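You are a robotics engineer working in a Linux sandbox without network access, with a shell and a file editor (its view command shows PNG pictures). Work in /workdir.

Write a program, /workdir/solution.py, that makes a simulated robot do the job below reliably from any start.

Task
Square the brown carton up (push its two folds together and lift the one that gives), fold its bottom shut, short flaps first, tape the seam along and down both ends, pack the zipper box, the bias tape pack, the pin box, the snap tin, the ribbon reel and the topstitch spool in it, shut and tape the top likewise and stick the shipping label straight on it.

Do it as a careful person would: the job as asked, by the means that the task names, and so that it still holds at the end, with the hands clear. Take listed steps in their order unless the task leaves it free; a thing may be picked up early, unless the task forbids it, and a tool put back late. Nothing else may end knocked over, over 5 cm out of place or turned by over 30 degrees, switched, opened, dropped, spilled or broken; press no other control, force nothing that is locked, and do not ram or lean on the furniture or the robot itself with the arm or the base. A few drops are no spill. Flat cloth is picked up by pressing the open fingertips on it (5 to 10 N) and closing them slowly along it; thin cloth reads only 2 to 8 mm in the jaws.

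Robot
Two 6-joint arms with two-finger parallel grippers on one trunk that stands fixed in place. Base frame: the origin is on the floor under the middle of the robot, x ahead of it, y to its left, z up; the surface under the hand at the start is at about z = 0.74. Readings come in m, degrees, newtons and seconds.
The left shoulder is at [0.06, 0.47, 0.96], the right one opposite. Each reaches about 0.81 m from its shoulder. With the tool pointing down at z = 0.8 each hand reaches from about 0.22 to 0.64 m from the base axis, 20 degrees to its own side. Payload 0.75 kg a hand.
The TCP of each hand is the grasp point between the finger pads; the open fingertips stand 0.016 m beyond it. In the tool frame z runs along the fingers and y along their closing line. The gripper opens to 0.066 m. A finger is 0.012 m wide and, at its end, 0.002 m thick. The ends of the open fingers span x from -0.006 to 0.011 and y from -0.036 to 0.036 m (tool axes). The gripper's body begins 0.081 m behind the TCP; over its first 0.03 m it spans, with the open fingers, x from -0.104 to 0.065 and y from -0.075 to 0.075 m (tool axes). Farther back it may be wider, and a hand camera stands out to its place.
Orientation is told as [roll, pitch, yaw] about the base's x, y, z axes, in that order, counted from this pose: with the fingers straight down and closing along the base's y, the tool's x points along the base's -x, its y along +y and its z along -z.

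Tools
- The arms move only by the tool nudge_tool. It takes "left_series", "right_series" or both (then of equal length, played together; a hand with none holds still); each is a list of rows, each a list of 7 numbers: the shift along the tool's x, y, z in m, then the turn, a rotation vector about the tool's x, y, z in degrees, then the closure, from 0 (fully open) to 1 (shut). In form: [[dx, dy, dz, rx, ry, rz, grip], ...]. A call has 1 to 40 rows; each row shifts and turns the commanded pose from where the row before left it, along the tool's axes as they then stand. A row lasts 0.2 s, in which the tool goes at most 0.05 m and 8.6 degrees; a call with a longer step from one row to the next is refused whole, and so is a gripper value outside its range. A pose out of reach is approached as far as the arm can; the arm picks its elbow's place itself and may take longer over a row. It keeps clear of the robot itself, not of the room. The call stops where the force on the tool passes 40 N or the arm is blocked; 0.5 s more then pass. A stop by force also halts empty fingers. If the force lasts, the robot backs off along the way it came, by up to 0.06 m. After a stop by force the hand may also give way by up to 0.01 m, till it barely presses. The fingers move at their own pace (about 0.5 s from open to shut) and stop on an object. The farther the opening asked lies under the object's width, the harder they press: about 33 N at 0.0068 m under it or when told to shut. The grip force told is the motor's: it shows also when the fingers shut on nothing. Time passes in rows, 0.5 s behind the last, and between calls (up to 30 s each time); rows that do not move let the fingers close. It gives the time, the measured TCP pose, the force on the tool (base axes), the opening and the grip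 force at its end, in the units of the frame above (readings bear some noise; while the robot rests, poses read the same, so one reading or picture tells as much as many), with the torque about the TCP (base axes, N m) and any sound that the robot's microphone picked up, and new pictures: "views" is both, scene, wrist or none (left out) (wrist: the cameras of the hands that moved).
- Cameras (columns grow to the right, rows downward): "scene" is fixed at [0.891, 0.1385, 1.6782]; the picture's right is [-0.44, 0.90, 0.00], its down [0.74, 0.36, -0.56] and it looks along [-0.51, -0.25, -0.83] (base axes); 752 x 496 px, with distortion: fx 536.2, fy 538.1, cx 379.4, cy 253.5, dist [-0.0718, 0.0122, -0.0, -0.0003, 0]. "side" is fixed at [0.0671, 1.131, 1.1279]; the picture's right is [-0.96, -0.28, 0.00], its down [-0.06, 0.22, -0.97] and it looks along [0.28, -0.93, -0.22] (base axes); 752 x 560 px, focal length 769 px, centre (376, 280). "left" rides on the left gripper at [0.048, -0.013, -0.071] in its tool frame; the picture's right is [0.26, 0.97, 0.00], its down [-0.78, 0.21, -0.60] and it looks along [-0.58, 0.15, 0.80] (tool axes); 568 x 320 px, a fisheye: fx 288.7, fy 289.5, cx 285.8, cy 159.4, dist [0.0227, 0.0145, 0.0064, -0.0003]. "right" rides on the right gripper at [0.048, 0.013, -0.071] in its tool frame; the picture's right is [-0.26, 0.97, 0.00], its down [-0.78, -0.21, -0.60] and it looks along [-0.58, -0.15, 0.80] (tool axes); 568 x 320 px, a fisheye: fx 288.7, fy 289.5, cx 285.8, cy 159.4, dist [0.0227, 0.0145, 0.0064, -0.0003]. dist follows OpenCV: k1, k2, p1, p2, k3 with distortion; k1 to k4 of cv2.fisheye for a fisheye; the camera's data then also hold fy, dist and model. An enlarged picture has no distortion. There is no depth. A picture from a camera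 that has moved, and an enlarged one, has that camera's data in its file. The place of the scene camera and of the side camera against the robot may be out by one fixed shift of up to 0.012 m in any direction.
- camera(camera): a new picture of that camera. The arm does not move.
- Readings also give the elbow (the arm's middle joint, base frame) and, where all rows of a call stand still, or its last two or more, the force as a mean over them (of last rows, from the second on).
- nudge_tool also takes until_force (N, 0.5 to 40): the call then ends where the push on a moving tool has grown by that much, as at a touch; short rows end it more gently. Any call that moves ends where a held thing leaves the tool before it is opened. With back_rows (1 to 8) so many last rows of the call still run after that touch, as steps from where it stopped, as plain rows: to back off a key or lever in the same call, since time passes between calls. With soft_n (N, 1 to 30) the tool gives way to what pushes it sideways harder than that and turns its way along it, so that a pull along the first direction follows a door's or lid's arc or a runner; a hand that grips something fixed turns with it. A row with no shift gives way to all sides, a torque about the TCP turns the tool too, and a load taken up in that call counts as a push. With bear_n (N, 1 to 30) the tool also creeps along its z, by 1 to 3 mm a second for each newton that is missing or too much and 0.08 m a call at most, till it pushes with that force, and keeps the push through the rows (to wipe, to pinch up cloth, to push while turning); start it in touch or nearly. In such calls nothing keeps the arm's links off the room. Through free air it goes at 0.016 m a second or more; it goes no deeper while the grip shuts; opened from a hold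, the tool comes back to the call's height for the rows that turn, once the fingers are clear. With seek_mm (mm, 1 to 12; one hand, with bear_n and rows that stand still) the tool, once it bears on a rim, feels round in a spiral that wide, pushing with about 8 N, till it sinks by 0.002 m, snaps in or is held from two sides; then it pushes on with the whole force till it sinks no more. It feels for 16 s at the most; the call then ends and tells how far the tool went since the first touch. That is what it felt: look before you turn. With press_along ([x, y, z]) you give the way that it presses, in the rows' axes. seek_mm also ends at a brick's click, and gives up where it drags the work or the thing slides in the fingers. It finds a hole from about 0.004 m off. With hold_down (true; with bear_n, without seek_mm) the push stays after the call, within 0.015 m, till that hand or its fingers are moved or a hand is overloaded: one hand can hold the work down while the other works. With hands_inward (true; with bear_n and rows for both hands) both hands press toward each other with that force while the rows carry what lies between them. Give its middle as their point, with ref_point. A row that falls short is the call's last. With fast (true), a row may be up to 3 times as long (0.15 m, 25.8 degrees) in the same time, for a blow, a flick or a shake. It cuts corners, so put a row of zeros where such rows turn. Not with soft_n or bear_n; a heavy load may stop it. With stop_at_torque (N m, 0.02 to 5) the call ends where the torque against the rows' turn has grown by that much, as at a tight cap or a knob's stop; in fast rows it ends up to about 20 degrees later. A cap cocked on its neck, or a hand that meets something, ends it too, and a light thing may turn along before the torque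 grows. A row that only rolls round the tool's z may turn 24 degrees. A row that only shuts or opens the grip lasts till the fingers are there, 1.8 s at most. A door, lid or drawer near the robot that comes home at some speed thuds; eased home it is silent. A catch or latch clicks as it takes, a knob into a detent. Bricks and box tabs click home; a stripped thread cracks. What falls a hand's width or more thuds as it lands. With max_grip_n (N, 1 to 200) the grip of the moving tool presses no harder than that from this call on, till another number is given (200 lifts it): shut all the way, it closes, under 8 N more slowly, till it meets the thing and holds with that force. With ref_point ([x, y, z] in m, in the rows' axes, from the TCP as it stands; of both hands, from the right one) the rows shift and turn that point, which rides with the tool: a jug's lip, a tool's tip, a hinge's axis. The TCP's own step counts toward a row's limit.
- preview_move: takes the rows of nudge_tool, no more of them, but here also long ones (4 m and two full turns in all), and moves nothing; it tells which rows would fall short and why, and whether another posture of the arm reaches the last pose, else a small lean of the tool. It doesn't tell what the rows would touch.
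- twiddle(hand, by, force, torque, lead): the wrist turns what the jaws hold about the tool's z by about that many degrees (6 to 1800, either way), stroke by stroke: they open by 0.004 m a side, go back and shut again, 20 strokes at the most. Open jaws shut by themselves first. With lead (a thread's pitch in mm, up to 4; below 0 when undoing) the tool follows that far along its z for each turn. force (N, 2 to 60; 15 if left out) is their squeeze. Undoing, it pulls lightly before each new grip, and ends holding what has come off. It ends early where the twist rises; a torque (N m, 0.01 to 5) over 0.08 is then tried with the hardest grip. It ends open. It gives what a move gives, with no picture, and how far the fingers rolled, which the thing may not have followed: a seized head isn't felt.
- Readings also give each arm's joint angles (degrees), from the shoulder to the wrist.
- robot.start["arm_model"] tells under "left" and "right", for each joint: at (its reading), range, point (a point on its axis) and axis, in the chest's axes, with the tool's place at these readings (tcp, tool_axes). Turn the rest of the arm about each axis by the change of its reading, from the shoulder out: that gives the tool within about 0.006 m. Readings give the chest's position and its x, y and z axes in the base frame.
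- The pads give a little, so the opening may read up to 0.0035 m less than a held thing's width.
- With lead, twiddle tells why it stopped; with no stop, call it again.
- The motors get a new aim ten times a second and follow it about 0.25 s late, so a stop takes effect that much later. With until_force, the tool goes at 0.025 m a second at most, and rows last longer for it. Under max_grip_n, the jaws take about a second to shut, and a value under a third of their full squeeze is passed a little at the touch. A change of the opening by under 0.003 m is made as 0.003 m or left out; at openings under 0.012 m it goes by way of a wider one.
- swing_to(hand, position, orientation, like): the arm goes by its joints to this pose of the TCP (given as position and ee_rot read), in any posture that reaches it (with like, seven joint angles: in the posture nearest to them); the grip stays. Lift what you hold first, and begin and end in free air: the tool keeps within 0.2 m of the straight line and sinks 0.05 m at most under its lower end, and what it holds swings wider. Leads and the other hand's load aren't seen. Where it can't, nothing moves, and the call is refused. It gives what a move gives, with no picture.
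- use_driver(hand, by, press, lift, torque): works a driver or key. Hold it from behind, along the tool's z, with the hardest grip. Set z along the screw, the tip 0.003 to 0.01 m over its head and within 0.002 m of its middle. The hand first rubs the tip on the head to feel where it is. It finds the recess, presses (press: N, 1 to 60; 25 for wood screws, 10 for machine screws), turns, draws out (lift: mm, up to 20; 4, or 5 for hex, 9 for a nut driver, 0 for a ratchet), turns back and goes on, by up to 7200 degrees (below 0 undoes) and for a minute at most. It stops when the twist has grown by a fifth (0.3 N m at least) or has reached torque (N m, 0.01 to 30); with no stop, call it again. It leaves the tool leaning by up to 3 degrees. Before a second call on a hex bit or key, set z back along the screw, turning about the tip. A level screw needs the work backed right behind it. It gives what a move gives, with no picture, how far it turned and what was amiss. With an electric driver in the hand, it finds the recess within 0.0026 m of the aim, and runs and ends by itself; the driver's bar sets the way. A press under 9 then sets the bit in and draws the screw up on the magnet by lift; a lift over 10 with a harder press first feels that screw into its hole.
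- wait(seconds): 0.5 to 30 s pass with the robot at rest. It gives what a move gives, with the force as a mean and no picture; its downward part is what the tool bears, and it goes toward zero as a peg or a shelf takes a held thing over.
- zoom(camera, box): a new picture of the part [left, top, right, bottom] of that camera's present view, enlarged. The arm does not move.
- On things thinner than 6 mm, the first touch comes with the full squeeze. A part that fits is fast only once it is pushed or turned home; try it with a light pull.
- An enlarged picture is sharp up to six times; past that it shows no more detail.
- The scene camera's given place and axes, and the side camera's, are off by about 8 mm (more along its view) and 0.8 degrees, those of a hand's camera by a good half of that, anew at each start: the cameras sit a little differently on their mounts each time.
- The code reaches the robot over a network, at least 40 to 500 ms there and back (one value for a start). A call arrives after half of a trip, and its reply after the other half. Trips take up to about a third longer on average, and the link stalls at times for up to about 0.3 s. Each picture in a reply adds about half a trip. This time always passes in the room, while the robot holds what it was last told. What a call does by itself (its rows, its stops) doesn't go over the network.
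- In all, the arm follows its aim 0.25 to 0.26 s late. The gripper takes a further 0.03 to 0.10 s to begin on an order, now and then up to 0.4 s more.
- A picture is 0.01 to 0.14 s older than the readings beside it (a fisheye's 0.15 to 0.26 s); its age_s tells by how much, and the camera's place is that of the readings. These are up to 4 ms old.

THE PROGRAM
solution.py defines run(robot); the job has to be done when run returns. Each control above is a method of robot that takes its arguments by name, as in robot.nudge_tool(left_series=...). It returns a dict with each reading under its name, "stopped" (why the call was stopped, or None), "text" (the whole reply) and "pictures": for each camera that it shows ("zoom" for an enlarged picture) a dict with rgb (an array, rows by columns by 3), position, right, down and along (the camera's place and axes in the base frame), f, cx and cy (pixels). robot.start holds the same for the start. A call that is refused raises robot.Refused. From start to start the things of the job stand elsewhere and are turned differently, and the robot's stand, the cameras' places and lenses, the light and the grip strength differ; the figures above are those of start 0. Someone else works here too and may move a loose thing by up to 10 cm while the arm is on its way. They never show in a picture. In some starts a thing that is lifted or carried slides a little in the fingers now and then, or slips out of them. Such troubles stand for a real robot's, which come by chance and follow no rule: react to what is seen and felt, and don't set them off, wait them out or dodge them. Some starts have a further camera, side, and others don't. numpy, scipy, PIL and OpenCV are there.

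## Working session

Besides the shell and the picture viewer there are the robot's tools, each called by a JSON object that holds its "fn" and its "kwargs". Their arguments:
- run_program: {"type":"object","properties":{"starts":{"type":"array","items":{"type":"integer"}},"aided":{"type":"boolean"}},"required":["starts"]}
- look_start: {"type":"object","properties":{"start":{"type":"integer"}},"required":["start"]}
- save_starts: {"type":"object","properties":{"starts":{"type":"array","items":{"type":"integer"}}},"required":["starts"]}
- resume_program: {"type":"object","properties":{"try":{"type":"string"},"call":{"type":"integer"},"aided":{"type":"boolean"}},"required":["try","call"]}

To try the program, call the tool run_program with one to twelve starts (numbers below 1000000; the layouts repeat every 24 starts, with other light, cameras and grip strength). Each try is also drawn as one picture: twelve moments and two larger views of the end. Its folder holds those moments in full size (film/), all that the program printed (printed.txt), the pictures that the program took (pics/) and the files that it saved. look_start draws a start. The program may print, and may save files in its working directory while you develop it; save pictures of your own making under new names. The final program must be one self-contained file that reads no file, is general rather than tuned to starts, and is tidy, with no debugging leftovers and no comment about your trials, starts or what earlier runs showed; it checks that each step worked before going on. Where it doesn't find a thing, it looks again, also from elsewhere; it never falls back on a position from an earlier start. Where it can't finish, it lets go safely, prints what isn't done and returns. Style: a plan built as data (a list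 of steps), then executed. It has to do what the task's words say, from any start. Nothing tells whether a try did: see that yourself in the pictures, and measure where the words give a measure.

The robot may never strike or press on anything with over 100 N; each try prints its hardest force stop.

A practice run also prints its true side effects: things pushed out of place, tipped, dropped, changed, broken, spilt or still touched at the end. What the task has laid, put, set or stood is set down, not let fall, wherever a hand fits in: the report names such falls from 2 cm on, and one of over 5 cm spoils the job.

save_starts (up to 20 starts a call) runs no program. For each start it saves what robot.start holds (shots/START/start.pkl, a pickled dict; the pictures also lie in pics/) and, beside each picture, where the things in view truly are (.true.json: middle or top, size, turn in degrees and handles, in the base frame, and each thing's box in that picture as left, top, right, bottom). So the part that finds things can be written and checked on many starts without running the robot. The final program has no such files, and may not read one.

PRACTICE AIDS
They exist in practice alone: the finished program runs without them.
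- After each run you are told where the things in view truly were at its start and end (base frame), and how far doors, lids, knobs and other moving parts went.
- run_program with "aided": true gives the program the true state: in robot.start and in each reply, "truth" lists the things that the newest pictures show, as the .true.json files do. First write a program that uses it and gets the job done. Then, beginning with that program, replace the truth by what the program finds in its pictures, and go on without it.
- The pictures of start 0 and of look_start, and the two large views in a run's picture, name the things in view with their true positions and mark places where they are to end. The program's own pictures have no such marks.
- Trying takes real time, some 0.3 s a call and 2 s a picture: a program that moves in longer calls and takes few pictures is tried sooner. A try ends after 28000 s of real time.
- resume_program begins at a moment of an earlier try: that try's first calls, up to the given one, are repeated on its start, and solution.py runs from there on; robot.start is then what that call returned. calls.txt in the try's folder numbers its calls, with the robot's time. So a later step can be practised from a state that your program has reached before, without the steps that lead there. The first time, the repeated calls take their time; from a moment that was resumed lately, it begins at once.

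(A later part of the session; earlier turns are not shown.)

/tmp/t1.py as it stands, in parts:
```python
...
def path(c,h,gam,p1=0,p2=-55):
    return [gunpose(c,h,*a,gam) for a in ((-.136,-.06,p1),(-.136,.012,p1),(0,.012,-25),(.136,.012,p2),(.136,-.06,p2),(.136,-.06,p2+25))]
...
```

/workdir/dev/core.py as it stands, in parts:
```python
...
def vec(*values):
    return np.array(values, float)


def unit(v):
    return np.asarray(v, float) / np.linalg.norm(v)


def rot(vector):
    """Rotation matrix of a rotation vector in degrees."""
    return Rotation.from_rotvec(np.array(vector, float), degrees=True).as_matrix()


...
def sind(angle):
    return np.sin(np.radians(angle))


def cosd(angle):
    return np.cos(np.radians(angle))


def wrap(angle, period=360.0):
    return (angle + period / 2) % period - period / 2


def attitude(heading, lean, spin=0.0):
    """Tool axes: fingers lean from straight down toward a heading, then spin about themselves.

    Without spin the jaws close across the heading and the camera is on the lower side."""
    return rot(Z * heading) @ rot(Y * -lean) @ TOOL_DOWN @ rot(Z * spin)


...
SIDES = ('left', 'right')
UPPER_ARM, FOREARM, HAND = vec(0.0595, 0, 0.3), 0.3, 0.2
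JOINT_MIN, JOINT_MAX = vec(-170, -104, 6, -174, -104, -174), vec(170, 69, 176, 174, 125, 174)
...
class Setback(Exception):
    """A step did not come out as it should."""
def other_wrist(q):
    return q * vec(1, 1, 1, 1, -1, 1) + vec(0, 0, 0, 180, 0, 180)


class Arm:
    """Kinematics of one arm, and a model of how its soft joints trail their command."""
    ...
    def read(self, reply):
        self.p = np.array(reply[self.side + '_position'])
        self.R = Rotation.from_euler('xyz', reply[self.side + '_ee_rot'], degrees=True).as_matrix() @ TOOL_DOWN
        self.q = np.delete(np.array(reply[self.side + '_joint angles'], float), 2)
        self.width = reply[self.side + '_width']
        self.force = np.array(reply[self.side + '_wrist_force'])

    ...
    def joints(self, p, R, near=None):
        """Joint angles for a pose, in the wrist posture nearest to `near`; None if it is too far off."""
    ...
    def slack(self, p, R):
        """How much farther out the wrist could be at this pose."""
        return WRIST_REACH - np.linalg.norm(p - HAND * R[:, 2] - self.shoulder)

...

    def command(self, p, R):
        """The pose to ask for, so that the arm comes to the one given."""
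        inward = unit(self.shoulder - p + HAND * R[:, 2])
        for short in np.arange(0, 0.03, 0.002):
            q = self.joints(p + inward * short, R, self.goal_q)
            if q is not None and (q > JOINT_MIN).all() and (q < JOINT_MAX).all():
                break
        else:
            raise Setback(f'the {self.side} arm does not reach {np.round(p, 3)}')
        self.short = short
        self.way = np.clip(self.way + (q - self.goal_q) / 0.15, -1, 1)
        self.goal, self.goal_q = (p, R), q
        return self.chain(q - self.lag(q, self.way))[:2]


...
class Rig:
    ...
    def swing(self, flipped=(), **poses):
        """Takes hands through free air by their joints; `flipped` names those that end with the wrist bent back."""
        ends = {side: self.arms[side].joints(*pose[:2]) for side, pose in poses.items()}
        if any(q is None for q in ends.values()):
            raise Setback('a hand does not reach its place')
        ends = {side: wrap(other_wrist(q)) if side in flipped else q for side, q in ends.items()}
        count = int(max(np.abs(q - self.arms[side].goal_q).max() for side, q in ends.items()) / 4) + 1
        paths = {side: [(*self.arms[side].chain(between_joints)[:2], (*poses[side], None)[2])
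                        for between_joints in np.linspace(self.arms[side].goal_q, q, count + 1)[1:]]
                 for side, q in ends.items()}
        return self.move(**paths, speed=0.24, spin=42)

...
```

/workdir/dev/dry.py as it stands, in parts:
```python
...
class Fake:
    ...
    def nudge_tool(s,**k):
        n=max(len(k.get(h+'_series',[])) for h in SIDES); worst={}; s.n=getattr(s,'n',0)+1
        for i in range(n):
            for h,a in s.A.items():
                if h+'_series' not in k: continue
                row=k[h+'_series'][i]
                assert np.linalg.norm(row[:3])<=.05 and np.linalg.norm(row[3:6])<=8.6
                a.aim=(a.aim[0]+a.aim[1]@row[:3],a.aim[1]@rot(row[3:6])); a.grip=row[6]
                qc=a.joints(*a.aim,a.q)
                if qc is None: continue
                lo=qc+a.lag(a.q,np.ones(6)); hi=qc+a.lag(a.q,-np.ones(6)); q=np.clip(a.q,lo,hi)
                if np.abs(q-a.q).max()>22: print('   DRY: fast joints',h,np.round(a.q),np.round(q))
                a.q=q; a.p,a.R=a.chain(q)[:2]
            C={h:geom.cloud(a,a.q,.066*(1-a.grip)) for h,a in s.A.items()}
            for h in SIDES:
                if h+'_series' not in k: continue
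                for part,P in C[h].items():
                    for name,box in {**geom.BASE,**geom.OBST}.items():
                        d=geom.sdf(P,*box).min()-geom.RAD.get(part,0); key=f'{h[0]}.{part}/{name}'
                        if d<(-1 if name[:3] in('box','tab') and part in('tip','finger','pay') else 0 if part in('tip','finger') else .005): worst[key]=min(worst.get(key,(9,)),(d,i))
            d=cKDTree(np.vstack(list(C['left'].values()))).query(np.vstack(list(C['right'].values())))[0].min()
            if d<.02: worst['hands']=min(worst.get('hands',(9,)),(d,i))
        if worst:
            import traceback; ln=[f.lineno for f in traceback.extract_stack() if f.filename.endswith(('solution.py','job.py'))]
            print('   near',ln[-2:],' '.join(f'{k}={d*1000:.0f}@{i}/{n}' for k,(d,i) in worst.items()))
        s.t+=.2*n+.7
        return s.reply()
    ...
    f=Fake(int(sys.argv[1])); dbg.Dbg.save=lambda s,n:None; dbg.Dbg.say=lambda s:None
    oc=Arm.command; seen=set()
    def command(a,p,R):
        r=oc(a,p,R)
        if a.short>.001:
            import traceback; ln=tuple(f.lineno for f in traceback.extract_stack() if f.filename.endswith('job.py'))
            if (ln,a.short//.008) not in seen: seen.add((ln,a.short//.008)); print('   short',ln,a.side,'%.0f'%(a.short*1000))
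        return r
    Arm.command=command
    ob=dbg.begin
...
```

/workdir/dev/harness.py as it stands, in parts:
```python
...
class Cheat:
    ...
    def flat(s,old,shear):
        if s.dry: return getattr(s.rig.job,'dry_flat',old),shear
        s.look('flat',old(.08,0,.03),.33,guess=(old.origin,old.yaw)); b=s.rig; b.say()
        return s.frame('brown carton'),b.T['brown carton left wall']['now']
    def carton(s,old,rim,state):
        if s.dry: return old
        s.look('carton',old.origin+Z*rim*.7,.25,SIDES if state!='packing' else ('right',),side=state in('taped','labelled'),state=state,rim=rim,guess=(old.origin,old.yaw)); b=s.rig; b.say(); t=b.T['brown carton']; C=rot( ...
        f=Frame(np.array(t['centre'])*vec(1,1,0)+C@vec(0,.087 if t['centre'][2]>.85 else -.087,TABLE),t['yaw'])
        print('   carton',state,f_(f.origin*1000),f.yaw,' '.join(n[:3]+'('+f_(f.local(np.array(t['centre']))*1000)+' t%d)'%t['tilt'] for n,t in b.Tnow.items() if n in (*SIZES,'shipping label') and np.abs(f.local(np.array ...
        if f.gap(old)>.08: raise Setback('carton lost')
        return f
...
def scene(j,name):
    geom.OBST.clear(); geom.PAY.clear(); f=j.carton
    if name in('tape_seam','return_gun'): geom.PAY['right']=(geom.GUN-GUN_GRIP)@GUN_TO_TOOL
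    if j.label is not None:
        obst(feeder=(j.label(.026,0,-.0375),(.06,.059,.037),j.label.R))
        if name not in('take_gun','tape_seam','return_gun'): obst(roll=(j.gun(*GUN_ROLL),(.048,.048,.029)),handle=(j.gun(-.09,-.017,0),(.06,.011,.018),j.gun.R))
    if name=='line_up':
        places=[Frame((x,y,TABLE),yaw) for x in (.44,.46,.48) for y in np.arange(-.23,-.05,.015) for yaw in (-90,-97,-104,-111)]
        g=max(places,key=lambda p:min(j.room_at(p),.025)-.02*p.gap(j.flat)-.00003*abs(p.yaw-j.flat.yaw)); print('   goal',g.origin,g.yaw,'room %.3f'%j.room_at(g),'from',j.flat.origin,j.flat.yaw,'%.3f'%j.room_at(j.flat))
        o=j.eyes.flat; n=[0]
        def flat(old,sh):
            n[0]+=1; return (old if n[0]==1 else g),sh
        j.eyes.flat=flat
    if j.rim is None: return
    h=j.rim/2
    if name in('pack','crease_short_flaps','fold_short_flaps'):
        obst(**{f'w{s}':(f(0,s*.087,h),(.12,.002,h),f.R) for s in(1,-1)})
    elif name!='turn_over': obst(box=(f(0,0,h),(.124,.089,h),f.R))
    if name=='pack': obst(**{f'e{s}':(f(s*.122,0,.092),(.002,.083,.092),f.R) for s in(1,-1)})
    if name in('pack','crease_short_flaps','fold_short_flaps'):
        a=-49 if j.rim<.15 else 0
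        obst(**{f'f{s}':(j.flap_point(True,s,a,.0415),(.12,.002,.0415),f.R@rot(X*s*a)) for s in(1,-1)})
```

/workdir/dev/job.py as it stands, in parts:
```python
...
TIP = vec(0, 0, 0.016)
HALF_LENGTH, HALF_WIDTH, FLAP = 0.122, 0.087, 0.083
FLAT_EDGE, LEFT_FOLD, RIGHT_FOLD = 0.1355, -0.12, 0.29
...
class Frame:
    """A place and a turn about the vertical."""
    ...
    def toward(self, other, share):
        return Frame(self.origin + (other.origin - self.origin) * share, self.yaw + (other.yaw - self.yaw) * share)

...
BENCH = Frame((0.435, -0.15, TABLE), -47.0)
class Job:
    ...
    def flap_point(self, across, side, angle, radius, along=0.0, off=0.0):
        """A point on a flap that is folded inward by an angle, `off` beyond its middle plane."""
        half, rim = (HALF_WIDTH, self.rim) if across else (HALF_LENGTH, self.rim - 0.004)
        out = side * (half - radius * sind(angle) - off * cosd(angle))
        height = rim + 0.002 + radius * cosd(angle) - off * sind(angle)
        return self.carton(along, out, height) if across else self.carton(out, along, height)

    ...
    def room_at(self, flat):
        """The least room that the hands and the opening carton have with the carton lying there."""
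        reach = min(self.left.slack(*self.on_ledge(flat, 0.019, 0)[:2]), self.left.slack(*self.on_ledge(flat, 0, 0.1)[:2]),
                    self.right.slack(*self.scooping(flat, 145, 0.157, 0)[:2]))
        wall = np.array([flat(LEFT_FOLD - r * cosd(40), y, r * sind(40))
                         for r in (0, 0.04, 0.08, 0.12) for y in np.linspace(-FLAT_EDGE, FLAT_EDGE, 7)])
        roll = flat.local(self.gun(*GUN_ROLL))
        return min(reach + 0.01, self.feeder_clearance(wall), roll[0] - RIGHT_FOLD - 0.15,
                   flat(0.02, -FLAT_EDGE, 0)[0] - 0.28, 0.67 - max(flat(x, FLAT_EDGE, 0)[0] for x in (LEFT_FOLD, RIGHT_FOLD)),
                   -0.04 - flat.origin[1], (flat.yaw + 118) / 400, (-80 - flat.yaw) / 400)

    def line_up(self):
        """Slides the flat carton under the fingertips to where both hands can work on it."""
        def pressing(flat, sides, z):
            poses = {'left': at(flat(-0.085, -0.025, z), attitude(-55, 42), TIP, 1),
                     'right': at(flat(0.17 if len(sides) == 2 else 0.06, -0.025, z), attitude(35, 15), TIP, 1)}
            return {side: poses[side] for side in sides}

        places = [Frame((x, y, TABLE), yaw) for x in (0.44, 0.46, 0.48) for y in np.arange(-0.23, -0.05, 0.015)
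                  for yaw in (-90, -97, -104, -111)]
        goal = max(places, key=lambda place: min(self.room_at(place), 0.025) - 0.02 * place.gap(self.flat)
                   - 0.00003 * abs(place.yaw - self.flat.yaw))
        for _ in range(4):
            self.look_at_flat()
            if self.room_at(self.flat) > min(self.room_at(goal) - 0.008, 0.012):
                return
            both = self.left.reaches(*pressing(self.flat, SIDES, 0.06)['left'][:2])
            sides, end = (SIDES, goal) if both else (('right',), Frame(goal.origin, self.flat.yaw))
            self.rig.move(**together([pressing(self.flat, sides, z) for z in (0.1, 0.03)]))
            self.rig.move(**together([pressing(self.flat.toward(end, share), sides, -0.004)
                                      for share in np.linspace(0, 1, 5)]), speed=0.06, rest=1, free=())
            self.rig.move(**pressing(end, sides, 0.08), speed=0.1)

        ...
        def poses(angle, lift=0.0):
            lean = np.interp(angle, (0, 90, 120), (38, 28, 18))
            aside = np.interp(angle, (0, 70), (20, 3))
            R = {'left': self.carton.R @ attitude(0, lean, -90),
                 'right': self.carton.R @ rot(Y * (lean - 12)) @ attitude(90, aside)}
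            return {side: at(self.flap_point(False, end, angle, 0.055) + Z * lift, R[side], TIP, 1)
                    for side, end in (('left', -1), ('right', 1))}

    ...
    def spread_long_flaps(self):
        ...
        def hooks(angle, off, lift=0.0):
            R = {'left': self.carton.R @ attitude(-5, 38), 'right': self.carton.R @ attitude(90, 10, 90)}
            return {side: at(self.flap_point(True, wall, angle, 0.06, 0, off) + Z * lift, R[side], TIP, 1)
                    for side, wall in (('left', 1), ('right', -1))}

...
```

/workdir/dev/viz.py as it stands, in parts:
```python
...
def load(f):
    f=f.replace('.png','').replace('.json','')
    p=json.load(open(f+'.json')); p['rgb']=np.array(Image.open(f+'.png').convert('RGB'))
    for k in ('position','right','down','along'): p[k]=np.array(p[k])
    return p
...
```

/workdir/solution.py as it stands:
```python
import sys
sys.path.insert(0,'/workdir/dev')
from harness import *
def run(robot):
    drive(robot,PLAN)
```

```bash
cd /workdir; python3 - <<'E'
s=open('/workdir/dev/core.py').read()
old=s[s.index("    def command(self, p, R):"):s.index("        self.way = np.clip(self.way")]
new='''    def solve(self, p, R, near=None):
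        """Joint angles for a pose; one just out of reach is drawn toward the shoulder."""
        inward = unit(self.shoulder - p + HAND * R[:, 2])
        for self.short in np.arange(0, 0.03, 0.002):
            q = self.joints(p + inward * self.short, R, near)
            if q is not None and q[1] < JOINT_MAX[1] and (near is None or ((q > JOINT_MIN) & (q < JOINT_MAX)).all()):
                return q
        raise Setback(f'the {self.side} arm does not reach {np.round(p, 3)}')

    def command(self, p, R):
        """The pose to ask for, so that the arm comes to the one given."""
        q = self.solve(p, R, self.goal_q)
'''
s=s.replace(old,new)
s=s.replace('''        ends = {side: self.arms[side].joints(*pose[:2]) for side, pose in poses.items()}
        if any(q is None for q in ends.values()):
            raise Setback('a hand does not reach its place')
''','''        ends = {side: self.arms[side].solve(*pose[:2]) for side, pose in poses.items()}
''')
open('/workdir/dev/core.py','w').write(s)
s=open('/workdir/dev/job.py').read()
s=s.replace("attitude(-55, 42), TIP, 1)","attitude(-38, 42), TIP, 1)").replace("for x in (0.44, 0.46, 0.48)","for x in (0.46, 0.475, 0.49)").replace("flat(0.02, -FLAT_EDGE, 0)[0] - 0.28","flat(0.02, -FLAT_EDGE, 0)[0] - 0.315")
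s=s.replace("self.carton.R @ attitude(-5, 38)","self.carton.R @ attitude(-5, 41)").replace("self.flap_point(True, wall, angle, 0.06, 0, off)","self.flap_point(True, wall, angle, 0.06, -0.01 * wall, off)")
open('/workdir/dev/job.py','w').write(s)
s=open('/workdir/dev/harness.py').read()
s=s.replace("for x in (.44,.46,.48)","for x in (.46,.475,.49)")
open('/workdir/dev/harness.py','w').write(s)
s=open('/workdir/dev/dry.py').read()
s=s.replace("oc=Arm.command","oc=Arm.solve").replace("def command(a,p,R):\n        r=oc(a,p,R)","def command(a,*x):\n        r=oc(a,*x)").replace("Arm.command=command","Arm.solve=command").replace(">22: print",">32: print")
open('/workdir/dev/dry.py','w').write(s)
E
python3 dev/dry.py 23 2>&1 | cut -c1-200 | sed -n '/turn_over/,$p'; for k in $(seq 0 23); do echo "#$k"; python3 dev/dry.py $k > /tmp/dry$k.txt 2>&1; sed -n '1,/fold_short/p' /tmp/dry$k.txt | grep -v '^==' | cut -c1-170; done
```

```text
== turn_over [] call 148 t=346
== spread_long_flaps [] call 166 t=398
== pack ['ribbon reel'] call 173 t=422
   near [210, 198] l.d405/e-1=-2@11/12
   near [210, 199] l.d405/e-1=-2@0/2
   near [210, 200] l.d405/e-1=-2@0/3
   near [210, 201] l.d405/e-1=-2@2/6
== pack ['bias tape pack'] call 194 t=459
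== pack ['pin box'] call 215 t=499
== pack ['zipper box'] call 236 t=537
== pack ['topstitch spool'] call 257 t=576
   near [210, 198] l.d405/e-1=-2@11/12
   near [210, 199] l.d405/e-1=-2@1/2
   near [210, 200] l.d405/e-1=-2@0/3
   near [210, 201] l.d405/e-1=-2@0/5
== pack ['snap tin'] call 278 t=612
   near [210, 198] l.d405/e-1=-1@13/14
   near [210, 199] l.d405/e-1=-2@1/2
   near [210, 200] l.d405/e-1=-2@0/3
   near [210, 201] l.d405/e-1=-2@2/6
== fold_short_flaps [] call 299 t=648
== crease_short_flaps [] call 304 t=664
== fold_long_flaps [49] call 316 t=692
   near [5, 427] hands=17@8/10 l.cube/box=-2@9/10
   near [5, 428] hands=17@0/3
   near [5, 435] l.cube/box=3@0/8
== take_gun [] call 332 t=731
== tape_seam [] call 341 t=760
   near [5, 574] hands=20@7/8
   near [5, 579] hands=14@4/10
== return_gun [] call 389 t=843
== stick_label [] call 396 t=872
== end call 417
dry ok, t=934
#0
   goal [ 0.46 -0.14  0.74] -97 room 0.001 from [ 0.405 -0.165  0.74 ] -70.0 -0.128
   near [309, 291] l.rail/robot=4@1/3
   short (309, 292) left 2
   near [309, 292] l.rail/robot=4@3/4 l.d405/robot=-3@3/4 l.body/robot=-2@3/4
   near [5, 311] l.rail/robot=4@1/2 l.d405/robot=1@0/2 l.body/robot=2@0/2
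   short (314,) left 2
   short (314,) left 8
   short (314,) left 16
   short (325,) left 2
   near [5, 325] l.rail/robot=-11@1/6 l.d405/robot=4@1/6
Traceback (most recent call last):
  File "/workdir/dev/core.py", line 199, in move
    self.add_rows(rows, {side: self.arms[side].command(*between(starts[side], ends[side], step / count))
                               ~~~~~~~~~~~~~~~~~~~~~~~^^^^^^^^^^^^^^^^^^^^^^^^^^^^^^^^^^^^^^^^^^^^^^^^^^
  File "/workdir/dev/core.py", line 148, in command
    q = self.solve(p, R, self.goal_q)
  File "/workdir/dev/dry.py", line 57, in command
    r=oc(a,*x)
  File "/workdir/dev/core.py", line 144, in solve
    raise Setback(f'the {self.side} arm does not reach {np.round(p, 3)}')
core.Setback: the right arm does not reach [ 0.324 -0.269  0.841]
dry ok, t=145
#1
   goal [ 0.46  -0.125  0.74 ] -97 room 0.008 from [ 0.44  -0.142  0.74 ] -107.0 -0.044
   near [309, 291] l.rail/robot=4@1/3
   near [309, 292] l.rail/robot=4@0/4 l.d405/robot=-2@3/4 l.body/robot=-2@3/4
   near [5, 311] l.rail/robot=4@1/2 l.d405/robot=1@0/2 l.body/robot=2@0/2
   short (314,) left 2
   near [5, 325] l.rail/table=-1@0/7 l.rail/robot=-11@2/7 l.d405/robot=4@2/7
Traceback (most recent call last):
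  File "/workdir/dev/core.py", line 199, in move
    self.add_rows(rows, {side: self.arms[side].command(*between(starts[side], ends[side], step / count))
                               ~~~~~~~~~~~~~~~~~~~~~~~^^^^^^^^^^^^^^^^^^^^^^^^^^^^^^^^^^^^^^^^^^^^^^^^^^
  File "/workdir/dev/core.py", line 148, in command
    q = self.solve(p, R, self.goal_q)
  File "/workdir/dev/dry.py", line 57, in command
    r=oc(a,*x)
  File "/workdir/dev/core.py", line 144, in solve
    raise Setback(f'the {self.side} arm does not reach {np.round(p, 3)}')
core.Setback: the right arm does not reach [ 0.338 -0.256  0.839]
dry ok, t=129
#2
   goal [ 0.46 -0.14  0.74] -97 room 0.001 from [ 0.455 -0.216  0.74 ] -72.0 -0.175
   near [309, 291] l.rail/robot=4@1/3
   short (309, 292) left 2
   near [309, 292] l.rail/robot=4@3/4 l.d405/robot=-3@3/4 l.body/robot=-2@3/4
   near [5, 311] l.rail/robot=4@1/2 l.d405/robot=1@0/2 l.body/robot=2@0/2
   short (314,) left 2
   short (314,) left 8
   short (314,) left 16
   near [318, 292] r.rail/roll=5@3/4
   near [5, 319] r.rail/roll=3@0/4
   short (325,) left 2
   near [5, 325] l.rail/robot=-11@1/6 l.d405/robot=4@1/6
Traceback (most recent call last):
  File "/workdir/dev/core.py", line 199, in move
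    self.add_rows(rows, {side: self.arms[side].command(*between(starts[side], ends[side], step / count))
                               ~~~~~~~~~~~~~~~~~~~~~~~^^^^^^^^^^^^^^^^^^^^^^^^^^^^^^^^^^^^^^^^^^^^^^^^^^
  File "/workdir/dev/core.py", line 148, in command
    q = self.solve(p, R, self.goal_q)
  File "/workdir/dev/dry.py", line 57, in command
    r=oc(a,*x)
  File "/workdir/dev/core.py", line 144, in solve
    raise Setback(f'the {self.side} arm does not reach {np.round(p, 3)}')
core.Setback: the right arm does not reach [ 0.324 -0.269  0.841]
dry ok, t=147
#3
   goal [ 0.49  -0.065  0.74 ] -97 room 0.015 from [ 0.477 -0.055  0.74 ] -90.0 0.002
   near [5, 346] r.body/robot=4@3/4 r.fore/robot=4@3/4
   near [5, 347] r.body/robot=4@0/5 r.fore/robot=4@0/5
#4
   goal [ 0.475 -0.17   0.74 ] -104 room 0.001 from [ 0.481 -0.186  0.74 ] -95.0 -0.046
   short (309, 292) left 2
   short (314,) left 4
   short (314,) left 8
   short (314,) left 18
   short (325,) left 2
   near [5, 325] l.rail/robot=3@2/6
Traceback (most recent call last):
  File "/workdir/dev/core.py", line 199, in move
    self.add_rows(rows, {side: self.arms[side].command(*between(starts[side], ends[side], step / count))
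                               ~~~~~~~~~~~~~~~~~~~~~~~^^^^^^^^^^^^^^^^^^^^^^^^^^^^^^^^^^^^^^^^^^^^^^^^^^
  File "/workdir/dev/core.py", line 148, in command
    q = self.solve(p, R, self.goal_q)
  File "/workdir/dev/dry.py", line 57, in command
    r=oc(a,*x)
  File "/workdir/dev/core.py", line 144, in solve
    raise Setback(f'the {self.side} arm does not reach {np.round(p, 3)}')
core.Setback: the right arm does not reach [ 0.338 -0.285  0.839]
dry ok, t=162
#5
   goal [ 0.475 -0.11   0.74 ] -97 room 0.008 from [ 0.427 -0.105  0.74 ] -90.0 -0.024
   near [5, 314] l.rail/table=5@7/8
   near [5, 325] l.rail/robot=3@2/6
   near [5, 346] r.body/robot=2@3/4 r.fore/robot=2@3/4
   near [5, 347] r.body/robot=2@0/5 r.fore/robot=2@0/5
#6
   goal [ 0.49 -0.17  0.74] -104 room 0.001 from [ 0.527 -0.271  0.74 ] -104.0 -0.103
Traceback (most recent call last):
  File "/workdir/dev/job.py", line 120, in look_at_flat
    self.rig.swing(left=viewing(self.flat(0, 0, 0.02), -50, 48, 0.4), right=viewing(middle, 25, 62, 0.4))
    ~~~~~~~~~~~~~~^^^^^^^^^^^^^^^^^^^^^^^^^^^^^^^^^^^^^^^^^^^^^^^^^^^^^^^^^^^^^^^^^^^^^^^^^^^^^^^^^^^^^^^
  File "/workdir/dev/core.py", line 218, in swing
    ends = {side: self.arms[side].solve(*pose[:2]) for side, pose in poses.items()}
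                  ~~~~~~~~~~~~~~~~~~~~~^^^^^^^^^^^
  File "/workdir/dev/dry.py", line 57, in command
    r=oc(a,*x)
  File "/workdir/dev/core.py", line 144, in solve
    raise Setback(f'the {self.side} arm does not reach {np.round(p, 3)}')
core.Setback: the left arm does not reach [ 0.4   -0.119  1.007]
dry ok, t=120
#7
   goal [ 0.49  -0.125  0.74 ] -97 room 0.003 from [ 0.478 -0.144  0.74 ] -93.0 -0.014
   short (314,) left 2
   short (314,) left 8
   near [5, 346] r.body/robot=4@3/4 r.fore/robot=4@3/4
   near [5, 347] r.body/robot=4@0/5 r.fore/robot=4@0/5
#8
   goal [ 0.475 -0.17   0.74 ] -104 room 0.001 from [ 0.427 -0.205  0.74 ] -90.0 -0.077
   short (309, 292) left 2
   short (314,) left 4
   short (314,) left 8
   short (314,) left 18
   short (325,) left 2
   near [5, 325] l.rail/robot=3@2/6
Traceback (most recent call last):
  File "/workdir/dev/core.py", line 199, in move
    self.add_rows(rows, {side: self.arms[side].command(*between(starts[side], ends[side], step / count))
                               ~~~~~~~~~~~~~~~~~~~~~~~^^^^^^^^^^^^^^^^^^^^^^^^^^^^^^^^^^^^^^^^^^^^^^^^^^
  File "/workdir/dev/core.py", line 148, in command
    q = self.solve(p, R, self.goal_q)
  File "/workdir/dev/dry.py", line 57, in command
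    r=oc(a,*x)
  File "/workdir/dev/core.py", line 144, in solve
    raise Setback(f'the {self.side} arm does not reach {np.round(p, 3)}')
core.Setback: the right arm does not reach [ 0.338 -0.285  0.839]
dry ok, t=185
#9
   goal [ 0.46  -0.125  0.74 ] -97 room 0.003 from [ 0.36  -0.215  0.74 ] -87.0 -0.094
   near [309, 291] l.rail/robot=4@1/3
   near [309, 292] l.rail/robot=4@0/4 l.d405/robot=-2@3/4 l.body/robot=-2@3/4
   near [5, 311] l.rail/robot=4@1/2 l.d405/robot=1@0/2 l.body/robot=2@0/2
   short (314,) left 2
   near [5, 325] l.rail/table=-1@0/7 l.rail/robot=-11@2/7 l.d405/robot=4@2/7
Traceback (most recent call last):
  File "/workdir/dev/core.py", line 199, in move
    self.add_rows(rows, {side: self.arms[side].command(*between(starts[side], ends[side], step / count))
                               ~~~~~~~~~~~~~~~~~~~~~~~^^^^^^^^^^^^^^^^^^^^^^^^^^^^^^^^^^^^^^^^^^^^^^^^^^
  File "/workdir/dev/core.py", line 148, in command
    q = self.solve(p, R, self.goal_q)
  File "/workdir/dev/dry.py", line 57, in command
    r=oc(a,*x)
  File "/workdir/dev/core.py", line 144, in solve
    raise Setback(f'the {self.side} arm does not reach {np.round(p, 3)}')
core.Setback: the right arm does not reach [ 0.338 -0.256  0.839]
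dry ok, t=188
#10
   DRY: fast joints left [ -5.  14. 133. -73.   8.  69.] [  -5.   19.  133. -115.    8.  110.]
   DRY: fast joints left [  -5.   18.  133. -108.    8.  104.] [ -5.  13. 133. -68.   8.  63.]
   goal [ 0.46 -0.14  0.74] -97 room 0.001 from [ 0.373 -0.135  0.74 ] -68.0 -0.105
   near [309, 291] l.rail/robot=4@1/3
   short (309, 292) left 2
   near [309, 292] l.rail/robot=4@3/4 l.d405/robot=-3@3/4 l.body/robot=-2@3/4
   near [5, 311] l.rail/robot=4@1/2 l.d405/robot=1@0/2 l.body/robot=2@0/2
   short (314,) left 2
   short (314,) left 8
   short (314,) left 16
   short (325,) left 2
   near [5, 325] l.rail/robot=-11@1/6 l.d405/robot=4@1/6
Traceback (most recent call last):
  File "/workdir/dev/core.py", line 199, in move
    self.add_rows(rows, {side: self.arms[side].command(*between(starts[side], ends[side], step / count))
                               ~~~~~~~~~~~~~~~~~~~~~~~^^^^^^^^^^^^^^^^^^^^^^^^^^^^^^^^^^^^^^^^^^^^^^^^^^
  File "/workdir/dev/core.py", line 148, in command
    q = self.solve(p, R, self.goal_q)
  File "/workdir/dev/dry.py", line 57, in command
    r=oc(a,*x)
  File "/workdir/dev/core.py", line 144, in solve
    raise Setback(f'the {self.side} arm does not reach {np.round(p, 3)}')
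core.Setback: the right arm does not reach [ 0.324 -0.269  0.841]
dry ok, t=183
#11
   goal [ 0.475 -0.08   0.74 ] -90 room 0.013 from [ 0.348 -0.132  0.74 ] -77.0 -0.095
   near [5, 314] l.rail/table=5@7/8
   near [318, 291] r.rail/roll=4@2/3
   near [318, 292] r.rail/roll=-7@3/4
   near [5, 319] r.rail/roll=-3@1/4
   near [5, 325] l.rail/robot=3@2/6
   near [5, 346] l.fore/robot=4@3/4 r.fore/robot=4@3/4
   near [5, 347] l.fore/robot=4@0/5 r.body/robot=5@0/5 r.fore/robot=4@0/5
#12
   goal [ 0.49  -0.095  0.74 ] -97 room 0.013 from [ 0.383 -0.139  0.74 ] -77.0 -0.066
   near [5, 346] r.body/robot=4@3/4 r.fore/robot=4@3/4
   near [5, 347] r.body/robot=4@0/5 r.fore/robot=4@0/5
#13
   goal [ 0.475 -0.11   0.74 ] -97 room 0.008 from [ 0.427 -0.105  0.74 ] -90.0 -0.024
   near [5, 314] l.rail/table=5@7/8
   near [5, 325] l.rail/robot=3@2/6
   near [5, 346] r.body/robot=2@3/4 r.fore/robot=2@3/4
   near [5, 347] r.body/robot=2@0/5 r.fore/robot=2@0/5
#14
Traceback (most recent call last):
  File "/workdir/dev/core.py", line 199, in move
    self.add_rows(rows, {side: self.arms[side].command(*between(starts[side], ends[side], step / count))
                               ~~~~~~~~~~~~~~~~~~~~~~~^^^^^^^^^^^^^^^^^^^^^^^^^^^^^^^^^^^^^^^^^^^^^^^^^^
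  File "/workdir/dev/core.py", line 148, in command
    q = self.solve(p, R, self.goal_q)
  File "/workdir/dev/dry.py", line 57, in command
    r=oc(a,*x)
  File "/workdir/dev/core.py", line 144, in solve
    raise Setback(f'the {self.side} arm does not reach {np.round(p, 3)}')
core.Setback: the left arm does not reach [0.36 0.69 0.9 ]
dry ok, t=52
#15
   goal [ 0.46 -0.14  0.74] -97 room 0.001 from [ 0.409 -0.186  0.74 ] -75.0 -0.125
   near [309, 291] l.rail/robot=4@1/3
   short (309, 292) left 2
   near [309, 292] l.rail/robot=4@3/4 l.d405/robot=-3@3/4 l.body/robot=-2@3/4
   near [5, 311] l.rail/robot=4@1/2 l.d405/robot=1@0/2 l.body/robot=2@0/2
   short (314,) left 2
   short (314,) left 8
   short (314,) left 16
   short (325,) left 2
   near [5, 325] l.rail/robot=-11@1/6 l.d405/robot=4@1/6
Traceback (most recent call last):
  File "/workdir/dev/core.py", line 199, in move
    self.add_rows(rows, {side: self.arms[side].command(*between(starts[side], ends[side], step / count))
                               ~~~~~~~~~~~~~~~~~~~~~~~^^^^^^^^^^^^^^^^^^^^^^^^^^^^^^^^^^^^^^^^^^^^^^^^^^
  File "/workdir/dev/core.py", line 148, in command
    q = self.solve(p, R, self.goal_q)
  File "/workdir/dev/dry.py", line 57, in command
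    r=oc(a,*x)
  File "/workdir/dev/core.py", line 144, in solve
    raise Setback(f'the {self.side} arm does not reach {np.round(p, 3)}')
core.Setback: the right arm does not reach [ 0.324 -0.269  0.841]
dry ok, t=148
#16
   near [205, 190] l.tip/feeder=-3@0/4 l.finger/feeder=-11@3/4
   goal [ 0.475 -0.11   0.74 ] -97 room 0.008 from [ 0.427 -0.105  0.74 ] -90.0 -0.024
   near [5, 314] l.rail/table=5@7/8
   near [5, 325] l.rail/robot=3@2/6
   near [5, 346] r.body/robot=2@3/4 r.fore/robot=2@3/4
   near [5, 347] r.body/robot=2@0/5 r.fore/robot=2@0/5
#17
   DRY: fast joints left [-17.  -4. 149.  57.  10. -72.] [ -17.    3.  151.  109.    9. -124.]
   DRY: fast joints left [ -17.    3.  151.  109.    9. -124.] [ -17.   11.  151.  143.   14. -158.]
   DRY: fast joints left [ -17.   10.  151.  139.   13. -154.] [ -17.    2.  150.  102.    8. -117.]
   DRY: fast joints left [ -17.    2.  150.  102.    8. -117.] [-17.  -4. 149.  54.  10. -68.]
   goal [ 0.49  -0.065  0.74 ] -97 room 0.015 from [ 0.477 -0.055  0.74 ] -90.0 0.002
   near [5, 346] r.body/robot=4@3/4 r.fore/robot=4@3/4
   near [5, 347] r.body/robot=4@0/5 r.fore/robot=4@0/5
#18
   goal [ 0.475 -0.11   0.74 ] -97 room 0.008 from [ 0.427 -0.105  0.74 ] -90.0 -0.024
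   near [5, 314] l.rail/table=5@7/8
   near [5, 325] l.rail/robot=3@2/6
   near [5, 346] r.body/robot=2@3/4 r.fore/robot=2@3/4
   near [5, 347] r.body/robot=2@0/5 r.fore/robot=2@0/5
#19
   goal [ 0.49 -0.08  0.74] -97 room 0.014 from [ 0.408 -0.072  0.74 ] -69.0 -0.041
   near [5, 346] r.body/robot=4@3/4 r.fore/robot=4@3/4
   near [5, 347] r.body/robot=4@0/5 r.fore/robot=4@0/5
#20
   goal [ 0.49  -0.125  0.74 ] -97 room 0.005 from [ 0.432 -0.118  0.74 ] -82.0 -0.029
   short (314,) left 2
   short (314,) left 8
   near [5, 346] r.body/robot=4@3/4 r.fore/robot=4@3/4
   near [5, 347] r.body/robot=4@0/5 r.fore/robot=4@0/5
#21
   near [205, 190] l.tip/feeder=-0@1/4 l.finger/feeder=-10@3/4
   DRY: fast joints left [-18. -12. 147. -34.   6.  38.] [-25. -13. 148.  -0.   5.   0.]
   goal [ 0.49  -0.065  0.74 ] -97 room 0.015 from [ 0.477 -0.055  0.74 ] -90.0 0.002
   near [5, 346] r.body/robot=4@3/4 r.fore/robot=4@3/4
   near [5, 347] r.body/robot=4@0/5 r.fore/robot=4@0/5
#22
   goal [ 0.49  -0.065  0.74 ] -97 room 0.015 from [ 0.477 -0.055  0.74 ] -90.0 0.002
   near [5, 346] r.body/robot=4@3/4 r.fore/robot=4@3/4
   near [5, 347] r.body/robot=4@0/5 r.fore/robot=4@0/5
#23
   goal [ 0.49  -0.065  0.74 ] -97 room 0.015 from [ 0.477 -0.055  0.74 ] -90.0 0.002
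   near [5, 346] r.body/robot=4@3/4 r.fore/robot=4@3/4
   near [5, 347] r.body/robot=4@0/5 r.fore/robot=4@0/5
```

```bash
cd /workdir; cat > /tmp/t.py <<'E'
import sys; sys.path.insert(0,'/workdir/dev')
from job import *
np.set_printoptions(precision=0,suppress=True)
a=Arm('right')
for x0,y0,yaw in ((.49,-.065,-90),(.46,-.14,-97),(.475,-.2,-104),(.49,-.21,-111)):
  for lean in (82,70):
    f=Frame((x0,y0,.74),yaw); out=[]
    for r in (.112,.055):
        q=a.joints(f(.122+.023,-.05-r,.099),f.R@attitude(90,lean)); out.append(q)
    print(x0,y0,yaw,lean,*out)
E
python3 /tmp/t.py
```

```text
0.49 -0.065 -90 82 [  75.   37.  135. -104.   80.  172.] [  64.   38.  131. -114.   77.  170.]
0.49 -0.065 -90 70 [  73.   28.  137. -101.   66.  164.] [  62.   29.  132. -110.   62.  162.]
0.46 -0.14 -97 82 [ 84.  36. 143. -89.  82. 179.] [  70.   36.  141. -103.   81.  178.]
0.46 -0.14 -97 70 [ 81.  26. 145. -88.  70. 170.] [  68.   26.  143. -102.   68.  169.]
0.475 -0.2 -104 82 [  82.   36.  145.  -84.   82. -179.] [  67.   36.  145.  -99.   82. -179.]
0.475 -0.2 -104 70 [ 79.  25. 148. -84.  71. 173.] [ 64.  26. 147. -99.  69. 172.]
0.49 -0.21 -111 82 [ 81.  37. 138. -78.  83. 174.] [ 68.  37. 139. -90.  82. 175.]
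0.49 -0.21 -111 70 [ 78.  27. 140. -76.  73. 167.] [ 66.  27. 141. -89.  70. 167.]
```

```bash
cd /workdir; cat > /tmp/t.py <<'E'
import sys,pickle; sys.path.insert(0,'/workdir/dev')
from job import *
np.set_printoptions(precision=0,suppress=True)
print([j['range'] for j in pickle.load(open('shots/0/start.pkl','rb'))['arm_model']['right']['joints']])
def holding(place, tilt, radius=0.055, bends=(0, 0), lean=82, lift=0.0):
    middle = place(0, 0, lift + FLAT_EDGE * sind(tilt) + 0.089 * cosd(tilt))
    B, poses = place.R @ rot(X * -tilt), {}
    for side, end, bend in zip(SIDES, (-1, 1), bends):
        F = rot(Z * end * bend)
        poses[side] = (middle + B @ (vec(end * HALF_LENGTH, -0.05, 0.01) - F @ Y * radius), B @ F @ attitude(90, lean))
    return poses
for x0,y0,yaw in ((.49,-.088,-90),(.475,-.22,-104)):
  for side,flip in (('right',0),('right',1),('left',0)):
    a=Arm(side); start=Frame((x0,y0,.74),yaw); q=None; out=[]
    for k,share in enumerate(np.linspace(0,1,41)):
        p,R=holding(Frame(start.toward(BENCH, share).origin, start.toward(BENCH, share ** 2).yaw), 90 * share,bends=(20*share,-10*share),lean=77,lift=.015)[side]
        n=a.joints(p,R,q)
        if n is None: out.append(None); continue
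        q=wrap(other_wrist(n)) if k==0 and flip else n
        if k%8==0: out.append(np.r_[q[[1,3,4,5]],a.slack(p,R)*1000])
    print(y0,side,flip,*out)
E
python3 /tmp/t.py
```

```text
Traceback (most recent call last):
  File "/tmp/t.py", line 4, in <module>
    print([j['range'] for j in pickle.load(open('shots/0/start.pkl','rb'))['arm_model']['right']['joints']])
                               ~~~~~~~~~~~~~~~~~~~~~~~~~~~~~~~~~~~~~~~~~~~~~~~~~~~~~~~~~~~~~~~~~^^^^^^^^^^
KeyError: 'joints'
```

```bash
cd /workdir; sed -i "s/^print(\[j.*/print(str(pickle.load(open('shots\/0\/start.pkl','rb'))['arm_model']['right'])[:900])/" /tmp/t.py; python3 /tmp/t.py
```

```text
{'at': [40.87, 8.59, 0.0, 85.56, 0.06, 86.49, 40.76], 'range': [[-175.0, 175.0], [-104.0, 70.0], [0.0, 0.0], [2.0, 178.0], [-175.0, 175.0], [-105.0, 126.0], [-175.0, 175.0]], 'point': [[0.06, -0.47, -0.0481], [0.06, -0.47, 0.0], [0.06, -0.47, 0.0], [0.1384, -0.4021, 0.2877], [0.2892, -0.2716, 0.2732], [0.3647, -0.2064, 0.266], [0.3637, -0.207, 0.1613]], 'axis': [[0.0, 0.0, 1.0], [-0.6544, 0.7562, 0.0], [0.0, 0.0, 0.0], [-0.6544, 0.7562, 0.0], [0.7542, 0.6527, -0.0725], [-0.6543, 0.7562, 0.0011], [-0.0093, -0.0066, -0.9999]], 'slides': [False, False, False, False, False, False, False], 'tcp': [0.3629, -0.2077, 0.0663], 'tool_axes': [[-1.0, -0.001, 0.0085], [-0.001, 1.0, -0.0066], [-0.0085, -0.0066, -0.9999]]}
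-0.088 right 0 [  31. -112.   70.  164.  296.] [  7. -89.  47. 129. 293.] [ -3. -45.  42.  72. 239.] [  3. -16.  59.  29. 159.] [20. -8. 84.  6. 71.] [ 49. -13. 115. -14.  -8.]
-0.088 right 1 [ 31.  68. -70. -16. 296.] [  7.  91. -47. -51. 293.] [  -3.  135.  -42. -108.  239.] [   3.  164.  -59. -151.  159.] [  20.  172.  -84. -174.   71.] [  49.  167. -115. -194.   -8.]
-0.088 left 0 [ 46. -94.  69. 138. 134.] [ 32. -71.  58. 112. 125.] [ 29. -42.  62.  86.  78.] [ 33. -20.  76.  76.  30.] [38. -4. 82. 83. 12.] [32. 10. 67. 96. 39.]
-0.22 right 0 [ 28. -99.  76. 174. 360.] [ -1. -81.  56. 133. 344.] [-12. -48.  49.  82. 281.] [ -4. -18.  59.  37. 193.] [15. -8. 82. 10. 91.] [ 49. -13. 115. -14.  -8.]
-0.22 right 1 [ 28.  81. -76.  -6. 360.] [ -1.  99. -56. -47. 344.] [-12. 132. -49. -98. 281.] [  -4.  162.  -59. -143.  193.] [  15.  172.  -82. -170.   91.] [  49.  167. -115. -194.   -8.]
-0.22 left 0 [ 56. -98.  57. 126.  67.] [ 41. -69.  48.  97.  74.] [ 38. -36.  60.  70.  38.] [ 44. -17.  81.  65.   1.] [46. -2. 89. 78. -6.] [32. 10. 67. 96. 39.]
```

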